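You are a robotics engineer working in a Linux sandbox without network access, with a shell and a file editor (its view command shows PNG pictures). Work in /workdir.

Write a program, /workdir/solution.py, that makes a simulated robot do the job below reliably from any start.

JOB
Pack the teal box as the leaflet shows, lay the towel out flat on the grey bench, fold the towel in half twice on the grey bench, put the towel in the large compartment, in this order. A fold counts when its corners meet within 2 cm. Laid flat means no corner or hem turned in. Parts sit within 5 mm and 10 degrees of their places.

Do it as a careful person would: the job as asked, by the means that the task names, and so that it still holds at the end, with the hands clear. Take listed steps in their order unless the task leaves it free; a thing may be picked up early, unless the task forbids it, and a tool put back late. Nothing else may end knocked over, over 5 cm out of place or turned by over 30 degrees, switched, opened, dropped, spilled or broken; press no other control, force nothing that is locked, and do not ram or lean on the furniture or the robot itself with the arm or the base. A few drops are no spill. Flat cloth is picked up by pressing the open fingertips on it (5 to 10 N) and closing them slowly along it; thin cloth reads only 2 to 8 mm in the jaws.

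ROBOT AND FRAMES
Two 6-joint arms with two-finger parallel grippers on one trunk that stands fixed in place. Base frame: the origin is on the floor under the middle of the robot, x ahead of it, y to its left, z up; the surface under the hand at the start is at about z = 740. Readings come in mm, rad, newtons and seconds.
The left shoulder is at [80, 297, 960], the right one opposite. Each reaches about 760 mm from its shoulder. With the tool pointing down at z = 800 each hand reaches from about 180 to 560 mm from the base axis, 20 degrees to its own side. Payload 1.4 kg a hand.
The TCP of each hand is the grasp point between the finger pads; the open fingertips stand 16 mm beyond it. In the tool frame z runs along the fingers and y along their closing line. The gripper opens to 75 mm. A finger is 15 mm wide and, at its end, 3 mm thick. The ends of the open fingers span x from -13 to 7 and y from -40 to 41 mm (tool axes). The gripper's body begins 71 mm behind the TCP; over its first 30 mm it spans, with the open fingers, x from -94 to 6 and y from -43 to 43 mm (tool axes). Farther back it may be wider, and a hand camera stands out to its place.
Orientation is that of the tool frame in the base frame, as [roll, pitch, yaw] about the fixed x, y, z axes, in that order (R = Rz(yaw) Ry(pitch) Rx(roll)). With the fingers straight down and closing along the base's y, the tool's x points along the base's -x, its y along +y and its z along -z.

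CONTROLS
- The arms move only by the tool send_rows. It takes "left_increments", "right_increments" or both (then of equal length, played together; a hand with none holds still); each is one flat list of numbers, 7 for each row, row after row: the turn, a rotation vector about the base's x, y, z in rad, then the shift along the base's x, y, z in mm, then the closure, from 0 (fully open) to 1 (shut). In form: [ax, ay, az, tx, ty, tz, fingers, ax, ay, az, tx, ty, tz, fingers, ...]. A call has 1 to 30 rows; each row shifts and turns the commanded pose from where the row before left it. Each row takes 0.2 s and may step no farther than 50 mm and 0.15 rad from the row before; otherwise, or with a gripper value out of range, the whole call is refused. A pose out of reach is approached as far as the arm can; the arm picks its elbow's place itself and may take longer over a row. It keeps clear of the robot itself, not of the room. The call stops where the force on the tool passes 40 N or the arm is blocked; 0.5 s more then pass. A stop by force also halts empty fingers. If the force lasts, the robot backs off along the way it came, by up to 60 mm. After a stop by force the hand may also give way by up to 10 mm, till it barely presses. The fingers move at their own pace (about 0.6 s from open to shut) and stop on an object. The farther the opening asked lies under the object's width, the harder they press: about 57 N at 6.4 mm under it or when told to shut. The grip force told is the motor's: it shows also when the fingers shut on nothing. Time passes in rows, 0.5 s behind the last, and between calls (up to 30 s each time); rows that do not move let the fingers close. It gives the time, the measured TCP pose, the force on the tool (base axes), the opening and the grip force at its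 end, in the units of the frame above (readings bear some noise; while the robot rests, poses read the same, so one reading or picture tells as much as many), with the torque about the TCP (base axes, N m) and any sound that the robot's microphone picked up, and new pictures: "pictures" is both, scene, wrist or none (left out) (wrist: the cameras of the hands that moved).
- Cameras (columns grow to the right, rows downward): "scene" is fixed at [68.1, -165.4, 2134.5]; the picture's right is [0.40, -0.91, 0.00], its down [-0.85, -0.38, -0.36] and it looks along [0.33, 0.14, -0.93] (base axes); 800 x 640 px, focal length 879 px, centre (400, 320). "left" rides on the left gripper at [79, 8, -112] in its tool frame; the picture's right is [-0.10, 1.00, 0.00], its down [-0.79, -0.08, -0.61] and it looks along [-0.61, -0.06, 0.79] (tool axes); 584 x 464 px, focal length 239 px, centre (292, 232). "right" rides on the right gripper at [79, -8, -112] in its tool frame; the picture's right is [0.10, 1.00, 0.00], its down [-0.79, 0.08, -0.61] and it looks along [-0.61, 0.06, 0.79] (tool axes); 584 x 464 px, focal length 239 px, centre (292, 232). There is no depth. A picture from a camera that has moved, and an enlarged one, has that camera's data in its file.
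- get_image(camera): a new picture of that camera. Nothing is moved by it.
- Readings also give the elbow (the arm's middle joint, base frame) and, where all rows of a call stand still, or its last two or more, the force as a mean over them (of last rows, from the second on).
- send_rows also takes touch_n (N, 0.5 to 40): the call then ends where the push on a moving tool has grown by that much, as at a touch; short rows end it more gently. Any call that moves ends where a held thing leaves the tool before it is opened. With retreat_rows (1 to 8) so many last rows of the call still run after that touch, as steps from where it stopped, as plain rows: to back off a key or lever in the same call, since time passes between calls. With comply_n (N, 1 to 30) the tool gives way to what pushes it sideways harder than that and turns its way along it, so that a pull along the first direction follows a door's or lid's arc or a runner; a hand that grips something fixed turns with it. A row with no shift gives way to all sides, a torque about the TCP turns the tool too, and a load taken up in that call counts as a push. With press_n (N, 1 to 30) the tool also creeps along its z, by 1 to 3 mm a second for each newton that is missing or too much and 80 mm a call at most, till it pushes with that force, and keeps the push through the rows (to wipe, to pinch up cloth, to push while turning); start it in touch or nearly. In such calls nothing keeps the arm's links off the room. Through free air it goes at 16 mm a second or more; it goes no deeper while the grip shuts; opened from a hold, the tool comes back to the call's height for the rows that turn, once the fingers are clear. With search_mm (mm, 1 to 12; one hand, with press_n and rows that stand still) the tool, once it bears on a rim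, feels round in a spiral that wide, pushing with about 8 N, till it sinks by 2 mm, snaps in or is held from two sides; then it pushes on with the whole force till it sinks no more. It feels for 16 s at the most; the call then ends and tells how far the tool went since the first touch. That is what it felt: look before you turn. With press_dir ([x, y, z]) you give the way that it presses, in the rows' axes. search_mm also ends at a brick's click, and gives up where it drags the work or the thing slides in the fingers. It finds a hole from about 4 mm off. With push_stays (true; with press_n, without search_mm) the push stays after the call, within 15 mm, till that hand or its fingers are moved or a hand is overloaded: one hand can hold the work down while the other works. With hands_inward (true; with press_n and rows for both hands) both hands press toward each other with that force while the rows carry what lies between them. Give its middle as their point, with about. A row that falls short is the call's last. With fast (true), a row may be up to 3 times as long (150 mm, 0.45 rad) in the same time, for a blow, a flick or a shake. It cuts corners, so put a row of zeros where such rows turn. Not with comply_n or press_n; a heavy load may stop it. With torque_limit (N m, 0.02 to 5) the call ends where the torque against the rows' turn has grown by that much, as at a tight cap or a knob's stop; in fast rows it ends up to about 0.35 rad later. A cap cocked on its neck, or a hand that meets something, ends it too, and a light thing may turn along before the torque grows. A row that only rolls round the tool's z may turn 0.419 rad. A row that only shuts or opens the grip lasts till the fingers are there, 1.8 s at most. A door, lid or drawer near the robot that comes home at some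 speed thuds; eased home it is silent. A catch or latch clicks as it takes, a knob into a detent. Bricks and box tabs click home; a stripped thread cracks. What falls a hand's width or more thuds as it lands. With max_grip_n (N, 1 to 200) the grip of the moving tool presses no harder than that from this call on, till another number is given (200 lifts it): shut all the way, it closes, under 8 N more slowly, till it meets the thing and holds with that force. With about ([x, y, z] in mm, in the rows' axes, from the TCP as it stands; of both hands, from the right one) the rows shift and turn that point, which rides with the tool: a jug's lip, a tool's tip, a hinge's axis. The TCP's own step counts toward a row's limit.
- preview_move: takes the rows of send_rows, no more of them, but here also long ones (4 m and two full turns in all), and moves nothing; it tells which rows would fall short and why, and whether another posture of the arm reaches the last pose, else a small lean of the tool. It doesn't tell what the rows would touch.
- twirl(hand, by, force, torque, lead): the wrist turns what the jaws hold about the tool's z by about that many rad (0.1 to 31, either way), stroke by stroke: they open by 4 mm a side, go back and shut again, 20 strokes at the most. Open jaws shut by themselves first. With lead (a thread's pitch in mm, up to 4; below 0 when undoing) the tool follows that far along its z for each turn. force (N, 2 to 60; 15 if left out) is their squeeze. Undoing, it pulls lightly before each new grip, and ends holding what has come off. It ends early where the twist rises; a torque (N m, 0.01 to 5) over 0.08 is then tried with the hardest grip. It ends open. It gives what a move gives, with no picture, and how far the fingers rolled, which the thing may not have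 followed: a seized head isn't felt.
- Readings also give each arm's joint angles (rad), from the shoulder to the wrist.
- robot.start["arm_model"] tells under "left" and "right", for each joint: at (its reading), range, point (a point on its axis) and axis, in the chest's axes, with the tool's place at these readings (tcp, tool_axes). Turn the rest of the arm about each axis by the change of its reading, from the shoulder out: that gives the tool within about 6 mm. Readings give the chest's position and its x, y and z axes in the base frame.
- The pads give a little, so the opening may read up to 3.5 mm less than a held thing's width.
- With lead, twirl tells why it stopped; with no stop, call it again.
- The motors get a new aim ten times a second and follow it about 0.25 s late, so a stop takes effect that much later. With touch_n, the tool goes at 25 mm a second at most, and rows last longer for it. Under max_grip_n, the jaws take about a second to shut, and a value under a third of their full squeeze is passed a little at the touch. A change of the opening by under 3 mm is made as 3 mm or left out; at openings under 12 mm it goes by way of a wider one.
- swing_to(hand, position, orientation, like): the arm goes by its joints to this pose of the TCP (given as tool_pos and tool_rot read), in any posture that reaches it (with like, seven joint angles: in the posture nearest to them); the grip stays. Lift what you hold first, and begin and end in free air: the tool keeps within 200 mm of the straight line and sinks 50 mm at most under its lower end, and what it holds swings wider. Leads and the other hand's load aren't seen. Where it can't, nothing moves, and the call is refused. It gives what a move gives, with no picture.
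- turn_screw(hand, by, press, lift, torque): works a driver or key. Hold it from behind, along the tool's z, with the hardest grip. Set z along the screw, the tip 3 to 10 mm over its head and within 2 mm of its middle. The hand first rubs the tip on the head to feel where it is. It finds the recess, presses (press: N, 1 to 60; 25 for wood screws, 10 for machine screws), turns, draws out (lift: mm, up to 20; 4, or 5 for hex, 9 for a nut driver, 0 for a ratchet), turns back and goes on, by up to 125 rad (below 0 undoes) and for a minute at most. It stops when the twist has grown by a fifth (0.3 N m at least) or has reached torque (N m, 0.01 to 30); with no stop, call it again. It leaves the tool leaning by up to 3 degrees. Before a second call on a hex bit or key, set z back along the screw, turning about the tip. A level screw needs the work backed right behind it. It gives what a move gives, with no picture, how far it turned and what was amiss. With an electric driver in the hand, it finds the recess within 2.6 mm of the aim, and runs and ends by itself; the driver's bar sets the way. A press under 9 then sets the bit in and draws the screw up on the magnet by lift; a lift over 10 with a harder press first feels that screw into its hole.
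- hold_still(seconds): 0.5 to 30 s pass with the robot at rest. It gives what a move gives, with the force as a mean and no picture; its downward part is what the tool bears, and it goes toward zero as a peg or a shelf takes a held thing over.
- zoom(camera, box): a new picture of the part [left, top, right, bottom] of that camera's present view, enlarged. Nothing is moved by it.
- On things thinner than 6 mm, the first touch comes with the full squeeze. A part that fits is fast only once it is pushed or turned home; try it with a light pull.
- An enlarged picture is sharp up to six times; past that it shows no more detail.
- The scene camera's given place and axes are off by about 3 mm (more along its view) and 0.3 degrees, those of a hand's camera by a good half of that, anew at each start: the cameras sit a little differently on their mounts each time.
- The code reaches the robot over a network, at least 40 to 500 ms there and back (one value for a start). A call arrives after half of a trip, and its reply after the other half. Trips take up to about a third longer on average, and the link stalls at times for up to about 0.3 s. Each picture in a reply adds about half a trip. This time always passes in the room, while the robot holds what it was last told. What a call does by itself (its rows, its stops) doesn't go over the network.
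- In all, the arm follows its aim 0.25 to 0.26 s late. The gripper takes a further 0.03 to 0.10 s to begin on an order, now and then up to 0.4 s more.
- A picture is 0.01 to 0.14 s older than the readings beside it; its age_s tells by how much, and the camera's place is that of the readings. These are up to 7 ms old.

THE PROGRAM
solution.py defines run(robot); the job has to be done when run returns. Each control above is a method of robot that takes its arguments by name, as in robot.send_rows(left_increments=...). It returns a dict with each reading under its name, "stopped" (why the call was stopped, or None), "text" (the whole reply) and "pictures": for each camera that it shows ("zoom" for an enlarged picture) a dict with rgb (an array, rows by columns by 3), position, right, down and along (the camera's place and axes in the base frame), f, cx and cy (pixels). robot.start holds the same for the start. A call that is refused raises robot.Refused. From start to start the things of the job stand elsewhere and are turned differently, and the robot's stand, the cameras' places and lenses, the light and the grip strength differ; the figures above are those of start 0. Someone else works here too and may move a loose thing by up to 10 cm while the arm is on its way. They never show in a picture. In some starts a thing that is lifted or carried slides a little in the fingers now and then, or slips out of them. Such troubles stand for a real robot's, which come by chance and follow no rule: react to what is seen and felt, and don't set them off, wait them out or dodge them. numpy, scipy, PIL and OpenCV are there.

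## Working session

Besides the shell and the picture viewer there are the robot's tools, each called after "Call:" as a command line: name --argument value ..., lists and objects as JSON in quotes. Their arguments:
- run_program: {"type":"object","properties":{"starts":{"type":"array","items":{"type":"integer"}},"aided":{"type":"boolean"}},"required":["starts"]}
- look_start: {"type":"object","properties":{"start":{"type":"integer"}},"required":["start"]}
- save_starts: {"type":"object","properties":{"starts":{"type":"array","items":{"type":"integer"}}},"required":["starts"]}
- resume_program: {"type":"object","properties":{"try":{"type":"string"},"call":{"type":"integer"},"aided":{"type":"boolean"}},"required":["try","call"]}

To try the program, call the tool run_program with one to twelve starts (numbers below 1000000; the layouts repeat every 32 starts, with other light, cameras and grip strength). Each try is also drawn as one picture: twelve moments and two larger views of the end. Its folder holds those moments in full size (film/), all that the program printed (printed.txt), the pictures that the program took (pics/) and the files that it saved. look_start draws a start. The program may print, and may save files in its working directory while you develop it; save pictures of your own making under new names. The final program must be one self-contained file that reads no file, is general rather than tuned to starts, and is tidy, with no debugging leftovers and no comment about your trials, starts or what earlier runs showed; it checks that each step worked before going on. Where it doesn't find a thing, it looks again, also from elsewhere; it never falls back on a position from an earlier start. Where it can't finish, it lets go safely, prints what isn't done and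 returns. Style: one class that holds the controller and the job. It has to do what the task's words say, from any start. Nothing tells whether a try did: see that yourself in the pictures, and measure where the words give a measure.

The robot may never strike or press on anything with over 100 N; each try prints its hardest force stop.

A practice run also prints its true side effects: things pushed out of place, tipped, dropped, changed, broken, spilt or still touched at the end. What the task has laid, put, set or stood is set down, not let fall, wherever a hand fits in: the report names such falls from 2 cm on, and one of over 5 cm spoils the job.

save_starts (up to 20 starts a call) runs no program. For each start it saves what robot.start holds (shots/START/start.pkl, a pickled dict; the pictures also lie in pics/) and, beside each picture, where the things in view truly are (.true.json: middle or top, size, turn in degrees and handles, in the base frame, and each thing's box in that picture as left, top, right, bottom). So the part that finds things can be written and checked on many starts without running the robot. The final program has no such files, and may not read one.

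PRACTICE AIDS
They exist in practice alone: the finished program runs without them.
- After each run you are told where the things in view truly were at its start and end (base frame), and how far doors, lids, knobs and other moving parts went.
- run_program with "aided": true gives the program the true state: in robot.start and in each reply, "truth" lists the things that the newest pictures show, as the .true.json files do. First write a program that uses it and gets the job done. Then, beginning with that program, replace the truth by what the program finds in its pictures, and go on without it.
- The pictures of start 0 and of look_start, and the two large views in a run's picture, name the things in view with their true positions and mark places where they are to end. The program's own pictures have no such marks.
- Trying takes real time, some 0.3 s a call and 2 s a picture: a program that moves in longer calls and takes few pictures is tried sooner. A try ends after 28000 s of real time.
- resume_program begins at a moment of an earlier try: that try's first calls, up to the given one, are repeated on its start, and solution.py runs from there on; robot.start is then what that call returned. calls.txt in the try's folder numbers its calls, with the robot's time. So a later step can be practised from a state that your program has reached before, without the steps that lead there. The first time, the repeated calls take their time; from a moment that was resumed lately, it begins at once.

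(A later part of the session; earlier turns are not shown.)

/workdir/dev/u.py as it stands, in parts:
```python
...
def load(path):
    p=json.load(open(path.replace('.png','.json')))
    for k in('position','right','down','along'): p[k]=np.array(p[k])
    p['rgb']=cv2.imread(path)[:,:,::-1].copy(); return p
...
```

```bash
cd /workdir; cat src/b_geom.py
```

```text
# ---------------------------------------------------------------- geometry

def unit(v):
    return v / (np.linalg.norm(v, axis=-1, keepdims=True) + 1e-12)


def rotation(vector):
    return cv2.Rodrigues(np.array(vector, float))[0]


def rotation_vector(matrix):
    axis = (matrix - matrix.T)[[2, 0, 1], [1, 2, 0]] / 2
    cosine = (np.trace(matrix) - 1) / 2
    if cosine < -0.9:
        return cv2.Rodrigues(np.ascontiguousarray(matrix))[0].ravel()
    return unit(axis) * np.arctan2(np.linalg.norm(axis), cosine)


def pose(position=(0, 0, 0), turn=None):
    result = np.eye(4)
    result[:3, 3] = position
    if turn is not None:
        result[:3, :3] = turn
    return result


def level_pose(x, y, z, yaw=0.0):
    return pose((x, y, z), rotation(UP * yaw))


def tool_pose(position, yaw, tilt=0.0):
    """The tool with its fingers down, leaning by tilt toward the heading yaw."""
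    return pose(position, rotation(UP * yaw) @ rotation((0, -tilt, 0)) @ np.diag([-1.0, 1, -1]))


def heading(vector):
    return np.arctan2(vector[1], vector[0])


def wrap(angle):
    return (angle + np.pi) % (2 * np.pi) - np.pi


def transform(frame, points):
    return np.asarray(points, float) @ frame[:3, :3].T + frame[:3, 3]


def shifted(frame, shift):
    return pose(frame[:3, 3] + shift, frame[:3, :3])


def nudged(frame, step):
    """The pose turned about its origin by step[:3] and shifted by step[3:], in base axes."""
    return pose(frame[:3, 3] + step[3:], rotation(step[:3]) @ frame[:3, :3])


def gap(target, frame):
    """The step that nudges frame to target."""
    return np.r_[rotation_vector(target[:3, :3] @ frame[:3, :3].T), target[:3, 3] - frame[:3, 3]]


def line(start, end, step=30.0, turn=0.1):
    """Poses on the straight way from start (left out) to end."""
    way = gap(end, start)
    count = int(np.ceil(max(np.linalg.norm(way[3:]) / step, np.linalg.norm(way[:3]) / turn, 1)))
    return [nudged(start, way * (i + 1) / count) for i in range(count)]


def rectangle(x, y, length, width, z):
    signs = np.array([(-1, -1, 0), (1, -1, 0), (1, 1, 0), (-1, 1, 0)])
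    return (x, y, z) + signs * (length / 2, width / 2, 0)


def ring(radius, z, count=24):
    angles = np.arange(count) * 2 * np.pi / count
    return np.c_[radius * np.cos(angles), radius * np.sin(angles), np.full(count, z)]


def block_corners(centre, half):
    return np.array(centre) + np.array(list(itertools.product((-1, 1), repeat=3))) * half


def along_outline(corners, spacing, closed=True):
    """Evenly spaced points on a polygon and its direction at each."""
    corners = np.vstack([corners, corners[:1]]) if closed else np.asarray(corners)
    sides = np.diff(corners, axis=0)
    ends = np.r_[0, np.cumsum(np.linalg.norm(sides, axis=1))]
    at = np.arange(spacing / 2, ends[-1], spacing)
    side = np.searchsorted(ends, at) - 1
    directions = unit(sides[side])
    return corners[side] + directions * (at - ends[side])[:, None], directions


def jacobian(function, x, step=1e-4):
    """How the pose function(x) is nudged by each element of x."""
    here = function(x)
    return np.array([gap(function(x + step * e), here) / step for e in np.eye(len(x))]).T


# ---------------------------------------------------------------- kinematics

def measure_arm(model, chest):
    """Link lengths and joint ranges out of the robot's own arm model."""
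    joints = [0, 1, 3, 4, 5, 6]
    points = np.array(model['point'])[joints] + chest
    axes = unit(np.array(model['axis'])[joints])
    upper, lower = points[2] - points[1], points[3] - points[2]
    wrist = points[4] + axes[4] * ((points[3] - points[4]) @ axes[4])
    return Record(
        base=np.r_[points[0, :2], points[1, 2]],
        side=np.sign(axes[0, 2]),
        limits=np.array(model['range'])[joints],
        lengths=np.linalg.norm([(points[1] - points[0]) * (1, 1, 0), upper, lower,
                                wrist - points[3]], axis=1),
        straight=model['at'][3] - np.arccos(unit(upper) @ unit(lower)),
        reach=np.array(model['tool_axes']) @ (np.array(model['tcp']) + chest - wrist))


def forward(arm, q):
    """The tool's pose at the joint angles q."""
    out = np.array([np.cos(q[0]), arm.side * np.sin(q[0]), 0])
    pitches = np.array([np.pi / 2, q[1], q[1] + q[2] - arm.straight, q[1] + q[2] + q[3]])
    links = np.outer(np.sin(pitches), out) + np.outer(np.cos(pitches), UP)
    swing, roll = arm.side * (np.pi / 2 - q[4]), arm.side * q[5]
    across = np.array([-out[1], out[0], 0])
    z = links[3] * np.cos(swing) + across * np.sin(swing)
    x0 = out * np.cos(pitches[3]) - UP * np.sin(pitches[3])
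    y0 = across * np.cos(swing) - links[3] * np.sin(swing)
    axes = np.array([x0 * np.cos(roll) + y0 * np.sin(roll),
                     y0 * np.cos(roll) - x0 * np.sin(roll), z]).T
    return pose(arm.base + arm.lengths @ links + axes @ arm.reach, axes)


def inverse(arm, tools):
    """Joint angles for one tool pose or an array of them; a straight elbow where out of reach."""
    x, z = tools[..., :3, 0], tools[..., :3, 2]
    wrist = tools[..., :3, 3] - tools[..., :3, :3] @ arm.reach - arm.base
    yaw = np.arctan2(wrist[..., 1], wrist[..., 0])
    out = np.stack([np.cos(yaw), np.sin(yaw), 0 * yaw], -1)
    swing = np.arcsin(np.clip(np.cross(out, z)[..., 2], -1, 1))
    pitch = np.arctan2((z * out).sum(-1), z[..., 2]) % (2 * np.pi)
    offset, upper, lower, link = arm.lengths
    ahead = np.hypot(wrist[..., 0], wrist[..., 1]) - offset - link * np.sin(pitch)
    above = wrist[..., 2] - link * np.cos(pitch)
    cosine = (ahead ** 2 + above ** 2 - upper ** 2 - lower ** 2) / (2 * upper * lower)
    bend = np.arccos(np.clip(cosine, -1, 1))
    shoulder = (np.arctan2(ahead, above)
                - np.arctan2(lower * np.sin(bend), upper + lower * np.cos(bend)))
    elbow = bend + arm.straight
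    x0 = out * np.cos(pitch)[..., None] - UP * np.sin(pitch)[..., None]
    roll = np.arctan2((np.cross(x0, x) * z).sum(-1), (x0 * x).sum(-1))
    return np.stack([arm.side * yaw, shoulder, elbow, pitch - shoulder - elbow,
                     np.pi / 2 - arm.side * swing, arm.side * roll], -1)


def slack(arm, q):
    """How far the joints are from their nearest end, or the elbow from being straight."""
    ends = np.minimum(q - arm.limits[:, 0], arm.limits[:, 1] - q).min(-1)
    return np.minimum(ends, (q[..., 2] - arm.straight - 0.2) / 3)


def hand_points(opening):
    """Points on the outside of the hand and its camera, in the tool frame."""
    fingers = [(x, side * (opening / 2 + share * thick), z) for x, z, thick in FINGER_OUTLINE
               for side in (-1, 1) for share in (0, 1)]
    body = itertools.product((6, -27, -60, -94), np.linspace(-56, 56, 8), (-71, -105))
    camera = block_corners((86, 0, -121), (15, 22, 15))
    boom = [(x, 0, -118) for x in (25, 45, 65)] + [(86, 0, -100), (104, 0, -121)]
    wrist = [(-44 + 45 * np.cos(a), 45 * np.sin(a), -165) for a in np.arange(8) * np.pi / 4]
    return np.vstack([fingers, list(body), camera, boom, wrist, [(-135, 0, -175)]])


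def hand_blocks(tool, opening):
    """The hand as blocks (frame, centre, half size) that hide things from a camera."""
    fingers = [(tool, (x, side * (opening / 2 + thick), z), (wide, thick + 1, long))
               for x, z, wide, thick, long in ((-2, 4, 10, 3, 13), (-14, -28, 22, 7, 19),
                                               (-43, -59, 50, 12, 12)) for side in (-1, 1)]
    return fingers + [(tool, (-44, 0, -125), (52, 62, 55))]


# ---------------------------------------------------------------- the things' shapes

def new_thing(name, kind, frame=None):
    return Record(name=name, kind=kind, pose=frame)


def body_points(kind):
    """Points whose convex hull is the coloured body of a bottle or a soap."""
    if kind == 'bottle':
        return np.vstack([ring(11.5, -32), ring(13, -30), ring(13, 14), ring(9, 19.5)])
    inner = block_corners((0, 0, 0), np.array(SIZES['soap']) / 2 - 2.5)
    directions = [d for d in itertools.product((0, 1), repeat=3) if any(d)]
    return np.vstack([inner + 2.5 * np.sign(inner) * unit(np.array(d)) for d in directions])


def solid_blocks(thing):
    """A thing as blocks (frame, centre, half size); a part's body comes first."""
    if thing.kind == 'box':
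        length, width, height = np.array(BOX_SIZE) / 2
        blocks = [((x, 0, height), (WALL / 2, width, height))
                  for x in (WALL / 2 - length, DIVIDER_X, length - WALL / 2)]
        blocks += [((0, side * (width - WALL / 2), height), (length, WALL / 2, height))
                   for side in (-1, 1)]
        blocks.append(((0, 0, WALL / 2), (length, width, WALL / 2)))
    elif thing.kind == 'bottle':
        blocks = [((0, 0, -7), (12.5, 12.5, 25)), ((0, 0, 25), (8.5, 8.5, 7))]
    else:
        blocks = [((0, 0, 0), np.array(SIZES[thing.kind]) / 2)]
    return [(thing.pose, centre, half) for centre, half in blocks]


def hidden(points, eye, blocks):
    """Which points the blocks hide from the eye."""
    result = np.zeros(len(points), bool)
    for frame, centre, half in blocks:
        origin = (eye - frame[:3, 3]) @ frame[:3, :3] - centre
        rays = (points - eye) @ frame[:3, :3] + 1e-9
        a, b = (-np.array(half) - origin) / rays, (np.array(half) - origin) / rays
        enter, leave = np.minimum(a, b).max(1), np.maximum(a, b).min(1)
        result |= (enter < leave) & (leave > 0) & (enter < 0.99)
    return result


def outlines(thing, view):
    """The thing's edges as (points, directions, colour), with that colour on their left."""
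    eye = transform(np.linalg.inv(thing.pose), view.pose[:3, 3])
    if thing.kind == 'box':
        length, width, height = BOX_SIZE
        rim = rectangle(0, 0, length, width, height)
        opening = rectangle(0, 0, length - 2 * WALL, width - 2 * WALL, height)[::-1]
        divider = rectangle(DIVIDER_X, 0, WALL, width - 2 * WALL, height)
        edges = [(along_outline(opening, 5), 'teal'), (along_outline(divider, 6), 'white')]
        for a, b in zip(rim, np.roll(rim, -1, 0)):
            drop = UP * height * ((eye - a) @ np.cross(b - a, UP) > 0)
            edges.append((along_outline([a - drop, b - drop], 5, closed=False), 'teal'))
    elif thing.kind == 'inlay':
        length, width, height = SIZES['inlay']
        loops = [rectangle(x, y, *HOLE_SIZES[kind], height / 2)[::-1]
                 for kind, x, y in LEAFLET.values()]
        loops.append(rectangle(0, 0, length, width, height / 2))
        edges = [(along_outline(loop, 3.5), 'white') for loop in loops]
    else:
        points = body_points(thing.kind)
        pixels = project(view, transform(thing.pose, points)).astype(np.float32)
        hull = cv2.convexHull(pixels, clockwise=True, returnPoints=False).ravel()
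        edges = [(along_outline(points[hull], 1.5), thing.name)]
    return [(transform(thing.pose, points), directions @ thing.pose[:3, :3].T, colour)
            for (points, directions), colour in edges]
```

```bash
cd /workdir; cat src/c_vis.py; cat dev/u.py dev/base.py
```

```text
# ---------------------------------------------------------------- pictures

def white_balance(rgb):
    """Gains that turn the picture's prevailing greys into a neutral mid grey."""
    pixels = rgb[::3, ::3].reshape(-1, 3).astype(float)
    pixels = pixels[(pixels.min(1) > 0.6 * np.median(pixels)) & (pixels.max(1) < 250)] + 1
    tints = np.log(pixels / pixels.mean(1, keepdims=True))
    tint = np.median(tints, 0)
    for _ in range(3):
        distance = np.linalg.norm(tints - tint, axis=1)
        tint = np.median(tints[distance <= np.percentile(distance, 50)], 0)
    return 115 / np.median(pixels.mean(1)) / np.exp(tint)


def make_view(picture, gains=None):
    gains = white_balance(picture['rgb']) if gains is None else gains
    u, _, vt = np.linalg.svd(np.array([picture['right'], picture['down'], picture['along']]).T)
    image = cv2.GaussianBlur((picture['rgb'] * gains).astype(np.float32), (0, 0), 0.7)
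    return Record(image=image, gains=gains, pose=pose(picture['position'], u @ vt), channels={},
                  focal=picture['f'], centre=np.array([picture['cx'], picture['cy']]) - 0.5,
                  size=np.array(image.shape[1::-1]))


def project(view, points):
    local = (points - view.pose[:3, 3]) @ view.pose[:3, :3]
    return view.centre + view.focal * local[..., :2] / np.maximum(local[..., 2:], 1.0)


def cast(view, pixels, z):
    """Where the rays through these pixels meet the level z."""
    slopes = (np.asarray(pixels, float) - view.centre) / view.focal
    rays = np.concatenate([slopes, np.ones_like(slopes[..., :1])], -1) @ view.pose[:3, :3].T
    return view.pose[:3, 3] + rays * (z - view.pose[2, 3]) / rays[..., 2:]


def sample(image, pixels, border=cv2.BORDER_REPLICATE):
    pixels = pixels.astype(np.float32)
    return cv2.remap(image, pixels[..., 0], pixels[..., 1], cv2.INTER_LINEAR, borderMode=border)


def top_view(view, image, corner, shape, cell, z):
    """The image as seen from straight above at level z; rows run along x, columns along y."""
    rows, columns = np.indices(shape)
    points = np.stack([corner[0] + rows * cell, corner[1] + columns * cell, np.full(shape, z)], -1)
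    return sample(image, project(view, points), cv2.BORDER_CONSTANT)


def tints(image):
    logs = np.log(np.maximum(image, 0) + 4)
    return logs[..., [0, 2]] - logs[..., [1]]


def likeness(view, colour):
    """From 0 to 1, how well each pixel matches the colour, whatever its shade."""
    if 'tints' not in view.channels:
        view.channels['tints'] = tints(view.image)
    tint = view.channels['tints']
    if colour == 'white':
        return (np.clip(2 - np.linalg.norm(tint, axis=2) / 0.06, 0, 1)
                * np.clip((view.image.mean(2) - 115) / 30, 0, 1))
    wanted = np.array(COLOURS[colour], np.float32)
    depth = np.linalg.norm(wanted)
    share = tint @ wanted / depth ** 2
    off = np.abs(tint @ (wanted[::-1] * np.float32([1, -1]))) / depth
    return (np.clip((share - 0.35) / 0.25, 0, 1) * np.clip((1.7 - share) / 0.3, 0, 1)
            * np.clip(2 - off / (0.025 + 0.08 * depth), 0, 1))


def contrast(view, colour):
    """A linear mix of the picture's channels in which the colour stands out from grey."""
    if colour not in view.channels:
        if colour == 'white':
            mix = np.full(3, 0.17)
        else:
            mix = np.exp(np.insert(COLOURS[colour], 1, 0))
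            mix = unit(mix - mix.mean()) * (2.0 if colour == 'cream' else 1.3)
        view.channels[colour] = view.image @ mix.astype(np.float32)
    return view.channels[colour]


def find_steps(image, pixels, normals, reach):
    """Offset and height of the best rise of the image along each normal."""
    offsets = np.arange(-reach - 1.5, reach + 1.6, 0.5)
    tangents = normals[:, ::-1] * (-1, 1)
    profile = sum(sample(image, (pixels + k * tangents)[:, None]
                         + offsets[None, :, None] * normals[:, None]) for k in (-1.5, 0, 1.5)) / 3
    rise, offsets = profile[:, 4:] - profile[:, :-4], offsets[2:-2]
    best = np.argmax(rise * np.exp(-0.5 * (offsets / reach) ** 2), 1).clip(1, len(offsets) - 2)
    before, peak, after = (rise[np.arange(len(best)), best + k] for k in (-1, 0, 1))
    between = np.clip(0.5 * (before - after) / np.minimum(before - 2 * peak + after, -1e-6), -1, 1)
    return offsets[best] + 0.5 * between, peak


def edge_errors(view, thing, blocks, reach):
    """For the thing's edge points in sight: offset in pixels, weight, and slope against a nudge."""
    eye, axes = view.pose[:3, 3], view.pose[:3, :3]
    own = solid_blocks(thing)[1:] if thing.kind == 'bottle' else []
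    found = [np.zeros((0, 8))]
    for points, directions, colour in outlines(thing, view):
        pixels, depths = project(view, points), (points - eye) @ axes[:, 2]
        seen = (depths > 20) & (pixels > 3).all(1) & (pixels < view.size - 4).all(1)
        seen &= ~hidden(points, eye, blocks + own)
        if not seen.any():
            continue
        points, pixels, depths = points[seen], pixels[seen], depths[seen]
        normals = unit(project(view, points + directions[seen]) - pixels)[:, ::-1] * (1, -1)
        offsets, heights = find_steps(contrast(view, colour), pixels, normals, reach)
        slopes = np.c_[normals * view.focal, -(normals * (pixels - view.centre)).sum(1)]
        slopes = slopes / depths[:, None] @ axes.T
        found.append(np.c_[offsets, np.clip((heights - 1.5) / 3, 0, 1),
                           np.cross(points - thing.pose[:3, 3], slopes), slopes])
    found = np.vstack(found)
    return found[:, 0], found[:, 1], found[:, 2:]


def spread(tilt, yaw, shift, height):
    """Covariance of a pose, from its standard deviations in degrees and mm."""
    return np.diag([tilt * DEG, tilt * DEG, yaw * DEG, shift, shift, height]) ** 2


EXACT = spread(0.003, 0.003, 0.01, 0.01)


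def register(view, things, spreads, camera_spread=EXACT, blocks=(), reach=10, tries=1):
    """Fit the camera's pose and the things' poses to the edges in the picture.

    Returns the camera's step and covariance, the things' new poses, and for each thing how many
    edge points should be in sight and which share of them is where the fit puts it.
    """
    covariance = np.zeros((6 + 6 * len(things),) * 2)
    for i, block in enumerate([camera_spread, *spreads]):
        covariance[6 * i:6 * i + 6, 6 * i:6 * i + 6] = block
    prior, scatter = np.linalg.inv(covariance), np.linalg.cholesky(covariance)
    random, best = np.random.default_rng(0), None
    for attempt in range(tries):
        x = scatter @ random.standard_normal(len(prior)) * (attempt > 0)
        for radius in np.geomspace(reach, 2, 7):
            moved = Record(**{**vars(view), 'pose': nudged(view.pose, x[:6])})
            bodies = [new_thing(t.name, t.kind, nudged(t.pose, x[6 * i + 6:6 * i + 12]))
                      for i, t in enumerate(things)]
            errors = []
            for i, body in enumerate(bodies):
                others = [b for other in bodies if other is not body for b in solid_blocks(other)]
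                offsets, weights, slopes = edge_errors(moved, body, others + list(blocks), radius)
                rows = np.zeros((len(offsets), len(x)))
                rows[:, 6 * i + 6:6 * i + 12] = slopes
                lever = body.pose[:3, 3] - moved.pose[:3, 3]
                rows[:, :6] = -np.c_[slopes[:, :3] + np.cross(lever, slopes[:, 3:]), slopes[:, 3:]]
                errors.append((offsets, weights, rows))
            offsets, weights, rows = (np.concatenate(part) for part in zip(*errors))
            step = np.zeros(len(x))
            for _ in range(4):
                trust = 0.4 * weights / (1 + ((offsets - rows @ step) / (radius / 3)) ** 2)
                information = prior + rows.T @ (rows * trust[:, None])
                step = np.linalg.solve(information, rows.T @ (trust * offsets) - prior @ x)
            x = x + step
        hits = np.array([(w * (np.abs(o - r @ step) < 1.2)).sum() for o, w, r in errors])
        counts = np.array([len(o) for o, _, _ in errors])
        score = hits.sum() - 0.3 * counts.sum() - x @ prior @ x
        if best is None or score > best.score:
            best = Record(score=score, step=x[:6], covariance=np.linalg.inv(information)[:6, :6],
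                          poses=[nudged(t.pose, x[6 * i + 6:6 * i + 12])
                                 for i, t in enumerate(things)],
                          counts=counts, shares=hits / np.maximum(counts, 1))
    return best


def match_outline(top, corner, cell, draw, yaws):
    """Score, place and yaw at which the pattern that draw(frame) makes best fits a top view."""
    best = (-1.0, None, None)
    for yaw in yaws:
        pattern = draw(level_pose(0, 0, 0, yaw))
        scores = cv2.matchTemplate(top, pattern, cv2.TM_CCOEFF_NORMED)
        cells = np.array(np.unravel_index(np.argmax(scores), scores.shape))
        if scores.max() > best[0]:
            best = (scores.max(), corner + (cells + np.array(pattern.shape) // 2) * cell, yaw)
    return best


def paint(layers, frame, cell):
    """A top view of polygons with grey values, just large enough to hold the first."""
    half = (np.abs(transform(frame, layers[0][0])[:, :2]).max(0) / cell).astype(int) + 1
    canvas = np.zeros(2 * half + 1, np.float32)
    for polygon, value in layers:
        cells = transform(frame, polygon)[:, :2] / cell + half
        cv2.fillConvexPoly(canvas, np.int32(cells[:, ::-1] * 16), value, shift=4)
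    return canvas


def detect_box(view):
    corner, cell, (length, width, height) = np.array([60.0, -250.0]), 3.0, BOX_SIZE
    top = top_view(view, likeness(view, 'teal'), corner, (260, 320), cell, BENCH + height)
    layers = [(rectangle(0, 0, length + 2 * grow, width + 2 * grow, 0), value)
              for grow, value in ((14, 0.0), (4, 1.0), (-7, 0.0))]
    score, place, yaw = match_outline(cv2.GaussianBlur(top, (0, 0), 1) + 1e-3 * (top == 0), corner,
                                      cell, lambda frame: paint(layers, frame, cell),
                                      np.arange(-40, 41, 4) * DEG)
    return level_pose(*place, BENCH, yaw) if score > 0.25 else None


def detect_inlay(view, level):
    corner, cell, (length, width, height) = np.array([100.0, -450.0]), 2.5, SIZES['inlay']
    top = np.log(top_view(view, view.image.mean(2), corner, (310, 460), cell, level + height) + 30)
    top = np.clip(top - cv2.GaussianBlur(top, (0, 0), 12), -0.25, 0.25)
    layers = [(rectangle(0, 0, length + 8, width + 8, 0), 0.0),
              (rectangle(0, 0, length - 2, width - 2, 0), 1.0)]
    layers += [(rectangle(x, y, *(np.array(HOLE_SIZES[kind]) - 2), 0), -1.0)
               for kind, x, y in LEAFLET.values()]
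    score, place, yaw = match_outline(top, corner, cell, lambda frame: paint(layers, frame, cell),
                                      np.arange(0, 360, 5) * DEG)
    return score, level_pose(*place, level + height / 2, yaw)


def resting_poses(kind):
    """The ways a part can rest, as poses over a point of the surface; upright ones first."""
    x, y, z = np.array(SIZES[kind]) / 2
    on_side = pose((0, 0, x), rotation((0, np.pi / 2, 0)))
    if kind == 'bottle':
        ways = [(pose((0, 0, z)), [0]), (on_side, range(0, 360, 15))]
    else:
        on_end = pose((0, 0, y), rotation((np.pi / 2, 0, 0)))
        ways = [(way, range(0, 180, 15)) for way in (pose((0, 0, z)), on_side, on_end)]
    return [level_pose(0, 0, 0, yaw * DEG) @ way for way, yaws in ways for yaw in yaws]


def part_pattern(view, kind, frame, radius):
    """Masks of a part's body, its cap or band and its surroundings, centred on its middle."""
    def fill(points, value):
        pixels = project(view, transform(frame, points)) - project(view, frame[:3, 3]) + radius
        cv2.fillConvexPoly(labels, cv2.convexHull(np.int32(pixels * 16)), value, shift=4)

    labels = np.zeros((2 * radius + 1,) * 2, np.uint8)
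    eye = transform(np.linalg.inv(frame), view.pose[:3, 3])
    if kind == 'bottle':
        layers = [(body_points(kind), 1), (np.vstack([ring(8, 20), ring(8, 32)]), 2)]
        layers = layers if eye[2] > 0 else layers[::-1]
    else:
        x, _, z = np.array(SIZES[kind]) / 2
        layers = [(body_points(kind), 1),
                  (block_corners((np.sign(eye[0]) * x, 0, 0), (0, 4.5, z - 1)), 2),
                  (block_corners((0, 0, np.sign(eye[2]) * z), (x - 1, 4.5, 0)), 2)]
    for points, value in layers:
        fill(points, value)
    border = cv2.dilate(labels, np.ones((radius // 6 * 2 + 1,) * 2, np.uint8)) > 0
    masks = [labels == 1, labels == 2, border & (labels == 0)]
    return [mask.astype(np.float32) / max(mask.sum(), 1) for mask in masks]


def detect_part(view, thing, support):
    """Score and pose of the best match of a bottle or soap; support(x, y) is the level there."""
    body = likeness(view, thing.name)
    mark = likeness(view, 'white' if thing.kind == 'bottle' else 'gold')
    solid = cv2.morphologyEx(np.uint8(body > 0.5), cv2.MORPH_OPEN, np.ones((3, 3), np.uint8))
    count, _, stats, centres = cv2.connectedComponentsWithStats(
        cv2.dilate(solid, np.ones((7, 7), np.uint8)))
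    best = (0.0, None)
    for i in 1 + np.argsort(-stats[1:, 4])[:12]:
        spot = cast(view, centres[i], BENCH + 25)
        level = support(*spot[:2])
        if level is None:
            continue
        radius = int(46 * view.focal / np.linalg.norm(spot - view.pose[:3, 3]))
        low = np.maximum(stats[i, :2] - radius, 0)
        window = np.s_[low[1]:stats[i, 1] + stats[i, 3] + radius,
                       low[0]:stats[i, 0] + stats[i, 2] + radius]
        for way in resting_poses(thing.kind):
            masks = part_pattern(view, thing.kind, shifted(way, (*spot[:2], level)), radius)
            inside, marked, around = (
                cv2.filter2D(image[window], -1, mask, borderType=cv2.BORDER_CONSTANT)
                for image, mask in zip((body, mark, body), masks))
            if thing.kind == 'bottle':
                scores = (inside - around) * (0.75 + 0.25 * marked)
            else:
                scores = (inside - 0.7 * around) * (0.3 + 0.7 * marked)
            scores -= 0.04 * (way[2, 2] < 0.5)
            if scores.max() > best[0]:
                pixel = np.unravel_index(np.argmax(scores), scores.shape)[::-1] + low
                best = (scores.max(), pose(cast(view, pixel, level + way[2, 3]), way[:3, :3]))
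    return best
import cv2,json,pickle,numpy as np
def load(path):
    p=json.load(open(path.replace('.png','.json')))
    for k in('position','right','down','along'): p[k]=np.array(p[k])
    p['rgb']=cv2.imread(path)[:,:,::-1].copy(); return p
def proj(p,X):
    d=np.asarray(X,float)-p['position']; z=d@p['along']
    return np.stack([p['cx']+p['f']*(d@p['right'])/z,p['cy']+p['f']*(d@p['down'])/z],-1)
def back(p,uv,z):
    uv=np.asarray(uv,float)
    d=p['along']+((uv[...,0:1]-p['cx'])*p['right']+(uv[...,1:2]-p['cy'])*p['down'])/p['f']
    return p['position']+d*((z-p['position'][2])/d[...,2:3])
def start(s): return pickle.load(open(f'/workdir/shots/{s}/start.pkl','rb'))
def truth(s):
    T={}
    for c in ('scene','left','right'):
        for t in json.load(open(f'/workdir/shots/{s}/pics/000_{c}.true.json'))['things']: T[t['name']]=t
    return T
np.set_printoptions(precision=2,suppress=True,linewidth=160)
"""dev motion library"""
import numpy as np, cv2, pickle
from scipy.spatial.transform import Rotation as Rot
np.set_printoptions(precision=2,suppress=True,linewidth=160)
HANDS=('left','right')
def rv(v): return cv2.Rodrigues(np.asarray(v,float))[0]
def lg(R): return Rot.from_matrix(R).as_rotvec()
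def aim(yaw,tilt=0.0):
    return rv([0,0,yaw])@rv([0,-tilt,0])@np.diag([-1.,1,-1])
class Arm:
    def __init__(s,m,chest):
        k=[0,1,3,4,5,6]
        s.at=np.array(m['at'])[k]; s.lim=np.array(m['range'])[k]
        s.P=np.array(m['point'])[k]+chest; s.A=np.array(m['axis'])[k]; s.A/=np.linalg.norm(s.A,axis=1)[:,None]
        s.p0=np.array(m['tcp'])+chest; s.R0=Rot.from_matrix(np.array(m['tool_axes']).T).as_matrix()
        s.sg=np.sign(s.A[0,2])
        P=s.P; s.r0=np.linalg.norm((P[1]-P[0])[:2]); s.L1=np.linalg.norm(P[2]-P[1]); s.L2=np.linalg.norm(P[3]-P[2])
        s.bend=s.at[2]-np.arccos((P[2]-P[1])@(P[3]-P[2])/s.L1/s.L2)
        W=P[4]+s.A[4]*((P[3]-P[4])@s.A[4]); s.L3=np.linalg.norm(W-P[3]); s.w=s.R0.T@(s.p0-W)
    def fk(s,q,full=False):
        R=np.eye(3); t=np.zeros(3); pts=[];ax=[]
        for i in range(6):
            pts.append(R@s.P[i]+t); ax.append(R@s.A[i])
            Q=rv(s.A[i]*(q[i]-s.at[i])); t=t+R@(s.P[i]-Q@s.P[i]); R=R@Q
        if full: return R@s.p0+t,R@s.R0,np.array(pts),np.array(ax)
        return R@s.p0+t,R@s.R0
    def ik(s,p,R):
        W=p-R@s.w; d=W-s.P[0]; ph=np.arctan2(d[1],d[0])
        er=np.array([np.cos(ph),np.sin(ph),0]); n=np.array([-er[1],er[0],0]); z=R[:,2]
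        be=np.arcsin(np.clip(z@n,-1,1)); tau=np.arctan2(z@er,z[2])%(2*np.pi)
        h=np.hypot(d[0],d[1])-s.r0-s.L3*np.sin(tau); v=W[2]-s.P[1][2]-s.L3*np.cos(tau)
        c=(h*h+v*v-s.L1**2-s.L2**2)/(2*s.L1*s.L2)
        if abs(c)>1: return None
        e=np.arccos(c); q2=np.arctan2(h,v)-np.arctan2(s.L2*np.sin(e),s.L1+s.L2*np.cos(e)); q3=e+s.bend
        x0=er*np.cos(tau)-np.array([0,0,np.sin(tau)])
        roll=np.arctan2(np.cross(x0,R[:,0])@z,x0@R[:,0])
        return np.array([s.sg*ph,q2,q3,tau-q2-q3,np.pi/2-s.sg*be,s.sg*roll])
    def margin(s,q):
        if q is None: return -1
        return min((q-s.lim[:,0]).min(),(s.lim[:,1]-q).min(),q[2]-s.bend-0.25)
class Base:
    def __init__(s,robot):
        s.robot=robot; s.r=robot.start; s.log=[]
        m=robot.start.get('arm_model') or pickle.load(open('/workdir/shots/0/start.pkl','rb'))['arm_model']
        s.arm={h:Arm(m[h],np.array([0,0,960.])) for h in HANDS}
        s.grip={h:max(0,1-s.r[h+'_width']/75) if s.r[h+'_width']>12 else 1 for h in HANDS}
        s.cmd={h:s.pose(h) for h in HANDS}
    def pose(s,h): return np.array(s.r[h+'_tool_pos']),Rot.from_euler('xyz',s.r[h+'_tool_rot']).as_matrix()
    def q(s,h): return np.array(s.r[h+'_joint angles'])[[0,1,3,4,5,6]]
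    def tr(s,name='towel',r=None):
        for t in (r or s.r).get('truth',[]):
            if t['name']==name: return t
    def send(s,paths,grips=None,**kw):
        """paths: hand -> list of commanded (p,R)"""
        n=max(len(v) for v in paths.values())
        for a in range(0,n,30):
            k={}
            for h,path in paths.items():
                rows=[]; p0,R0=s.cmd[h]
                for i in range(a,min(n,a+30)):
                    p,R=path[min(i,len(path)-1)]
                    g=s.grip[h] if not grips or h not in grips else grips[h][min(i,len(grips[h])-1)]
                    rows+=[*lg(R@R0.T),*(p-p0),g]; p0,R0=p,R; s.grip[h]=g
                k[h+'_increments']=[float(v) for v in rows]; s.cmd[h]=(p0,R0)
            k2=dict(kw)
            if a+30<n: k2.pop('pictures',None)
            s.r=s.robot.send_rows(**k,**k2)
            odd=[f'{k}: {v}' for k,v in s.r.items() if 'reach' in k]
            if s.r['stopped'] or odd:
                print('  !',s.r['stopped'],odd)
                for h in paths: s.cmd[h]=s.pose(h)
                break
        return s.r
    def line(s,h,p,R=None,step=40,n=None,frm=None):
        p0,R0=frm or s.cmd[h]; R=R0 if R is None else R; p=np.array(p,float); w=lg(R@R0.T)
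        n=n or max(1,int(np.ceil(max(np.linalg.norm(p-p0)/step,np.linalg.norm(w)/0.14))))
        return [(p0+(p-p0)*t,rv(w*t)@R0) for t in np.arange(1,n+1)/n]
    def jline(s,h,p,R,frm=None):
        a=s.arm[h]; q0=a.ik(*(frm or s.cmd[h])); q1=a.ik(np.array(p,float),R)
        assert a.margin(q1)>0,(h,p,q1)
        ts=np.linspace(0,1,41); F=[a.fk(q0+(q1-q0)*t) for t in ts]
        c=np.r_[0,np.cumsum([max(np.linalg.norm(F[i+1][0]-F[i][0])/45,np.linalg.norm(lg(F[i+1][1]@F[i][1].T))/.14) for i in range(40)])]
        n=max(1,int(np.ceil(c[-1])))
        return [a.fk(q0+(q1-q0)*t) for t in np.interp(np.arange(1,n)/n*c[-1],c,ts)]+[(np.array(p,float),R)]
    def go(s,h,p,R=None,step=40,**kw): return s.send({h:s.line(h,p,R,step)},**kw)
    def jgo(s,h,p,R,**kw): return s.send({h:s.jline(h,p,R)},**kw)
    def fingers(s,h,g,n=1,**kw): return s.send({h:[s.cmd[h]]*n},{h:[g]},**kw)
    def off(s,h):
        p,R=s.pose(h); return np.r_[p-s.cmd[h][0],np.degrees(lg(R@s.cmd[h][1].T))]
```

View /workdir/start0/pics/000_scene.png

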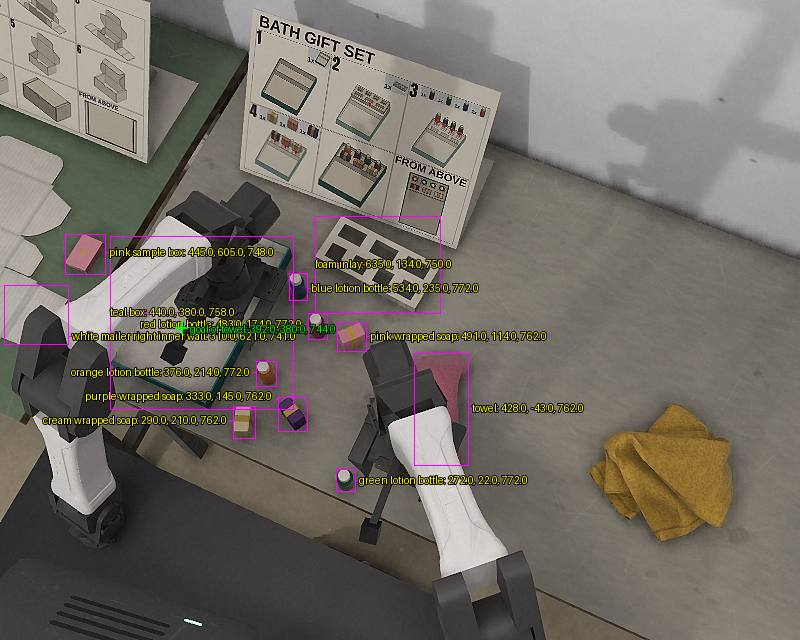

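```bash
cd /workdir; cat dev/e5.py; cat dev/mont.py; python -c "
import json
d=json.load(open('shots/0/pics/000_scene.true.json'))
for t in d['things']: print(t)
print({k:v for k,v in d.items() if k!='things'})
"
```

```text
from base import *
def run(robot):
    b=Base(robot); D=np.radians
    P={}
    for h,s in(('left',1),('right',-1)):
        P[h]=b.jline(h,[60+300*np.cos(D(78)),s*(300+300*np.sin(D(78))),960],aim(s*D(78),D(10)))
    b.send(P); robot.get_image(camera='scene')
"""mont.py run glob cols width [crop l t r b] -> t.jpg"""
import sys,glob,cv2,numpy as np,os
def mont(files,cols=4,w=400,crop=None,out='/workdir/dev/t.jpg'):
    ims=[]
    for f in files:
        im=cv2.imread(f)
        if crop and 'scene' in f: im=im[crop[1]:crop[3],crop[0]:crop[2]]
        im=cv2.resize(im,(w,int(w*.8)),interpolation=cv2.INTER_AREA); cv2.putText(im,os.path.basename(f)[:-4],(3,14),0,.5,(0,255,255),1); ims.append(im)
    while len(ims)%cols: ims.append(ims[0]*0)
    cv2.imwrite(out,np.vstack([np.hstack(ims[i:i+cols]) for i in range(0,len(ims),cols)]),[1,88])
if __name__=='__main__':
    a=sys.argv; d=sorted(glob.glob('/workdir/runs/*'+a[1]))[-1]
    fs=sorted(sum([glob.glob(d+'/'+g) for g in a[2].split(',')],[])); print(d,len(fs))
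    mont(fs,int(a[3]),int(a[4]),[int(v) for v in a[5:9]] or None)
{'name': 'foam inlay', 'centre': [635.0, 134.0, 750.0], 'size': [197.0, 90.0, 20.0], 'yaw': 85.0, 'tilt': 0, 'foot_top_z': [740.0, 760.0], 'box': [315, 216, 440, 313]}
{'name': 'orange lotion bottle', 'centre': [376.0, 214.0, 772.0], 'size': [26.0, 26.0, 64.0], 'yaw': 136.0, 'tilt': 0, 'foot_top_z': [740.0, 804.0], 'box': [256, 361, 276, 386]}
{'name': 'blue lotion bottle', 'centre': [534.0, 235.0, 772.0], 'size': [26.0, 26.0, 64.0], 'yaw': -24.0, 'tilt': 0, 'foot_top_z': [740.0, 804.0], 'box': [289, 273, 307, 300]}
{'name': 'green lotion bottle', 'centre': [272.0, 22.0, 772.0], 'size': [26.0, 26.0, 64.0], 'yaw': -104.0, 'tilt': 0, 'foot_top_z': [740.0, 804.0], 'box': [336, 469, 355, 491]}
{'name': 'red lotion bottle', 'centre': [483.0, 174.0, 772.0], 'size': [26.0, 26.0, 64.0], 'yaw': 137.0, 'tilt': 0, 'foot_top_z': [740.0, 804.0], 'box': [308, 313, 327, 339]}
{'name': 'purple wrapped soap', 'centre': [333.0, 145.0, 762.0], 'size': [42.0, 24.0, 44.0], 'yaw': 62.0, 'tilt': 0, 'foot_top_z': [740.0, 784.0], 'box': [278, 397, 307, 431]}
{'name': 'pink wrapped soap', 'centre': [491.0, 114.0, 762.0], 'size': [42.0, 24.0, 44.0], 'yaw': 138.0, 'tilt': 0, 'foot_top_z': [740.0, 784.0], 'box': [337, 322, 366, 351]}
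{'name': 'cream wrapped soap', 'centre': [290.0, 210.0, 762.0], 'size': [42.0, 24.0, 44.0], 'yaw': 22.0, 'tilt': 0, 'foot_top_z': [740.0, 784.0], 'box': [233, 406, 255, 438]}
{'name': 'towel', 'centre': [428.0, -43.0, 762.0], 'corners': [[365.0, 23.0, 766.0], [333.0, -156.0, 744.0], [538.0, -64.0, 750.0], [455.0, 34.0, 743.0]], 'top_z': 795.0, 'own_corners': [[413.0, 33.0, 766.0], [473.0, -33.0, 743.0], [455.0, 34.0, 743.0], [333.0, -156.0, 744.0]], 'lies_open': 0.27, 'box': [414, 353, 468, 465]}
{'name': 'grey bench', 'top': [595.0, -230.0, 740.0], 'size': [1500.0, 680.0], 'yaw': -90.0}
{'name': 'large compartment', 'top': [392.0, 380.0, 744.0], 'size': [198.0, 198.0], 'yaw': -90.0}
{'name': 'teal box', 'centre': [440.0, 380.0, 758.0], 'size': [206.0, 302.0, 36.0], 'yaw': -90.0, 'tilt': 0, 'foot_top_z': [740.0, 776.0], 'box': [110, 236, 293, 409]}
{'name': 'pink sample box', 'centre': [445.0, 605.0, 748.0], 'size': [60.0, 40.0, 17.0], 'yaw': 0.0, 'tilt': 0, 'foot_top_z': [740.0, 757.0], 'box': [65, 234, 105, 274]}
{'name': 'white mailer right inner wall', 'centre': [310.0, 621.0, 741.0], 'handles': [[310.0, 598.0, 741.0]], 'moves': 'turns', 'axis': [-1.0, 0.0, 0.0], 'pivot': [310.0, 652.0, 741.0], 'now': 0.0, 'shut_open': [90.0, 0.0], 'box': [4, 285, 68, 344]}
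{'time_s': 0.0}
```

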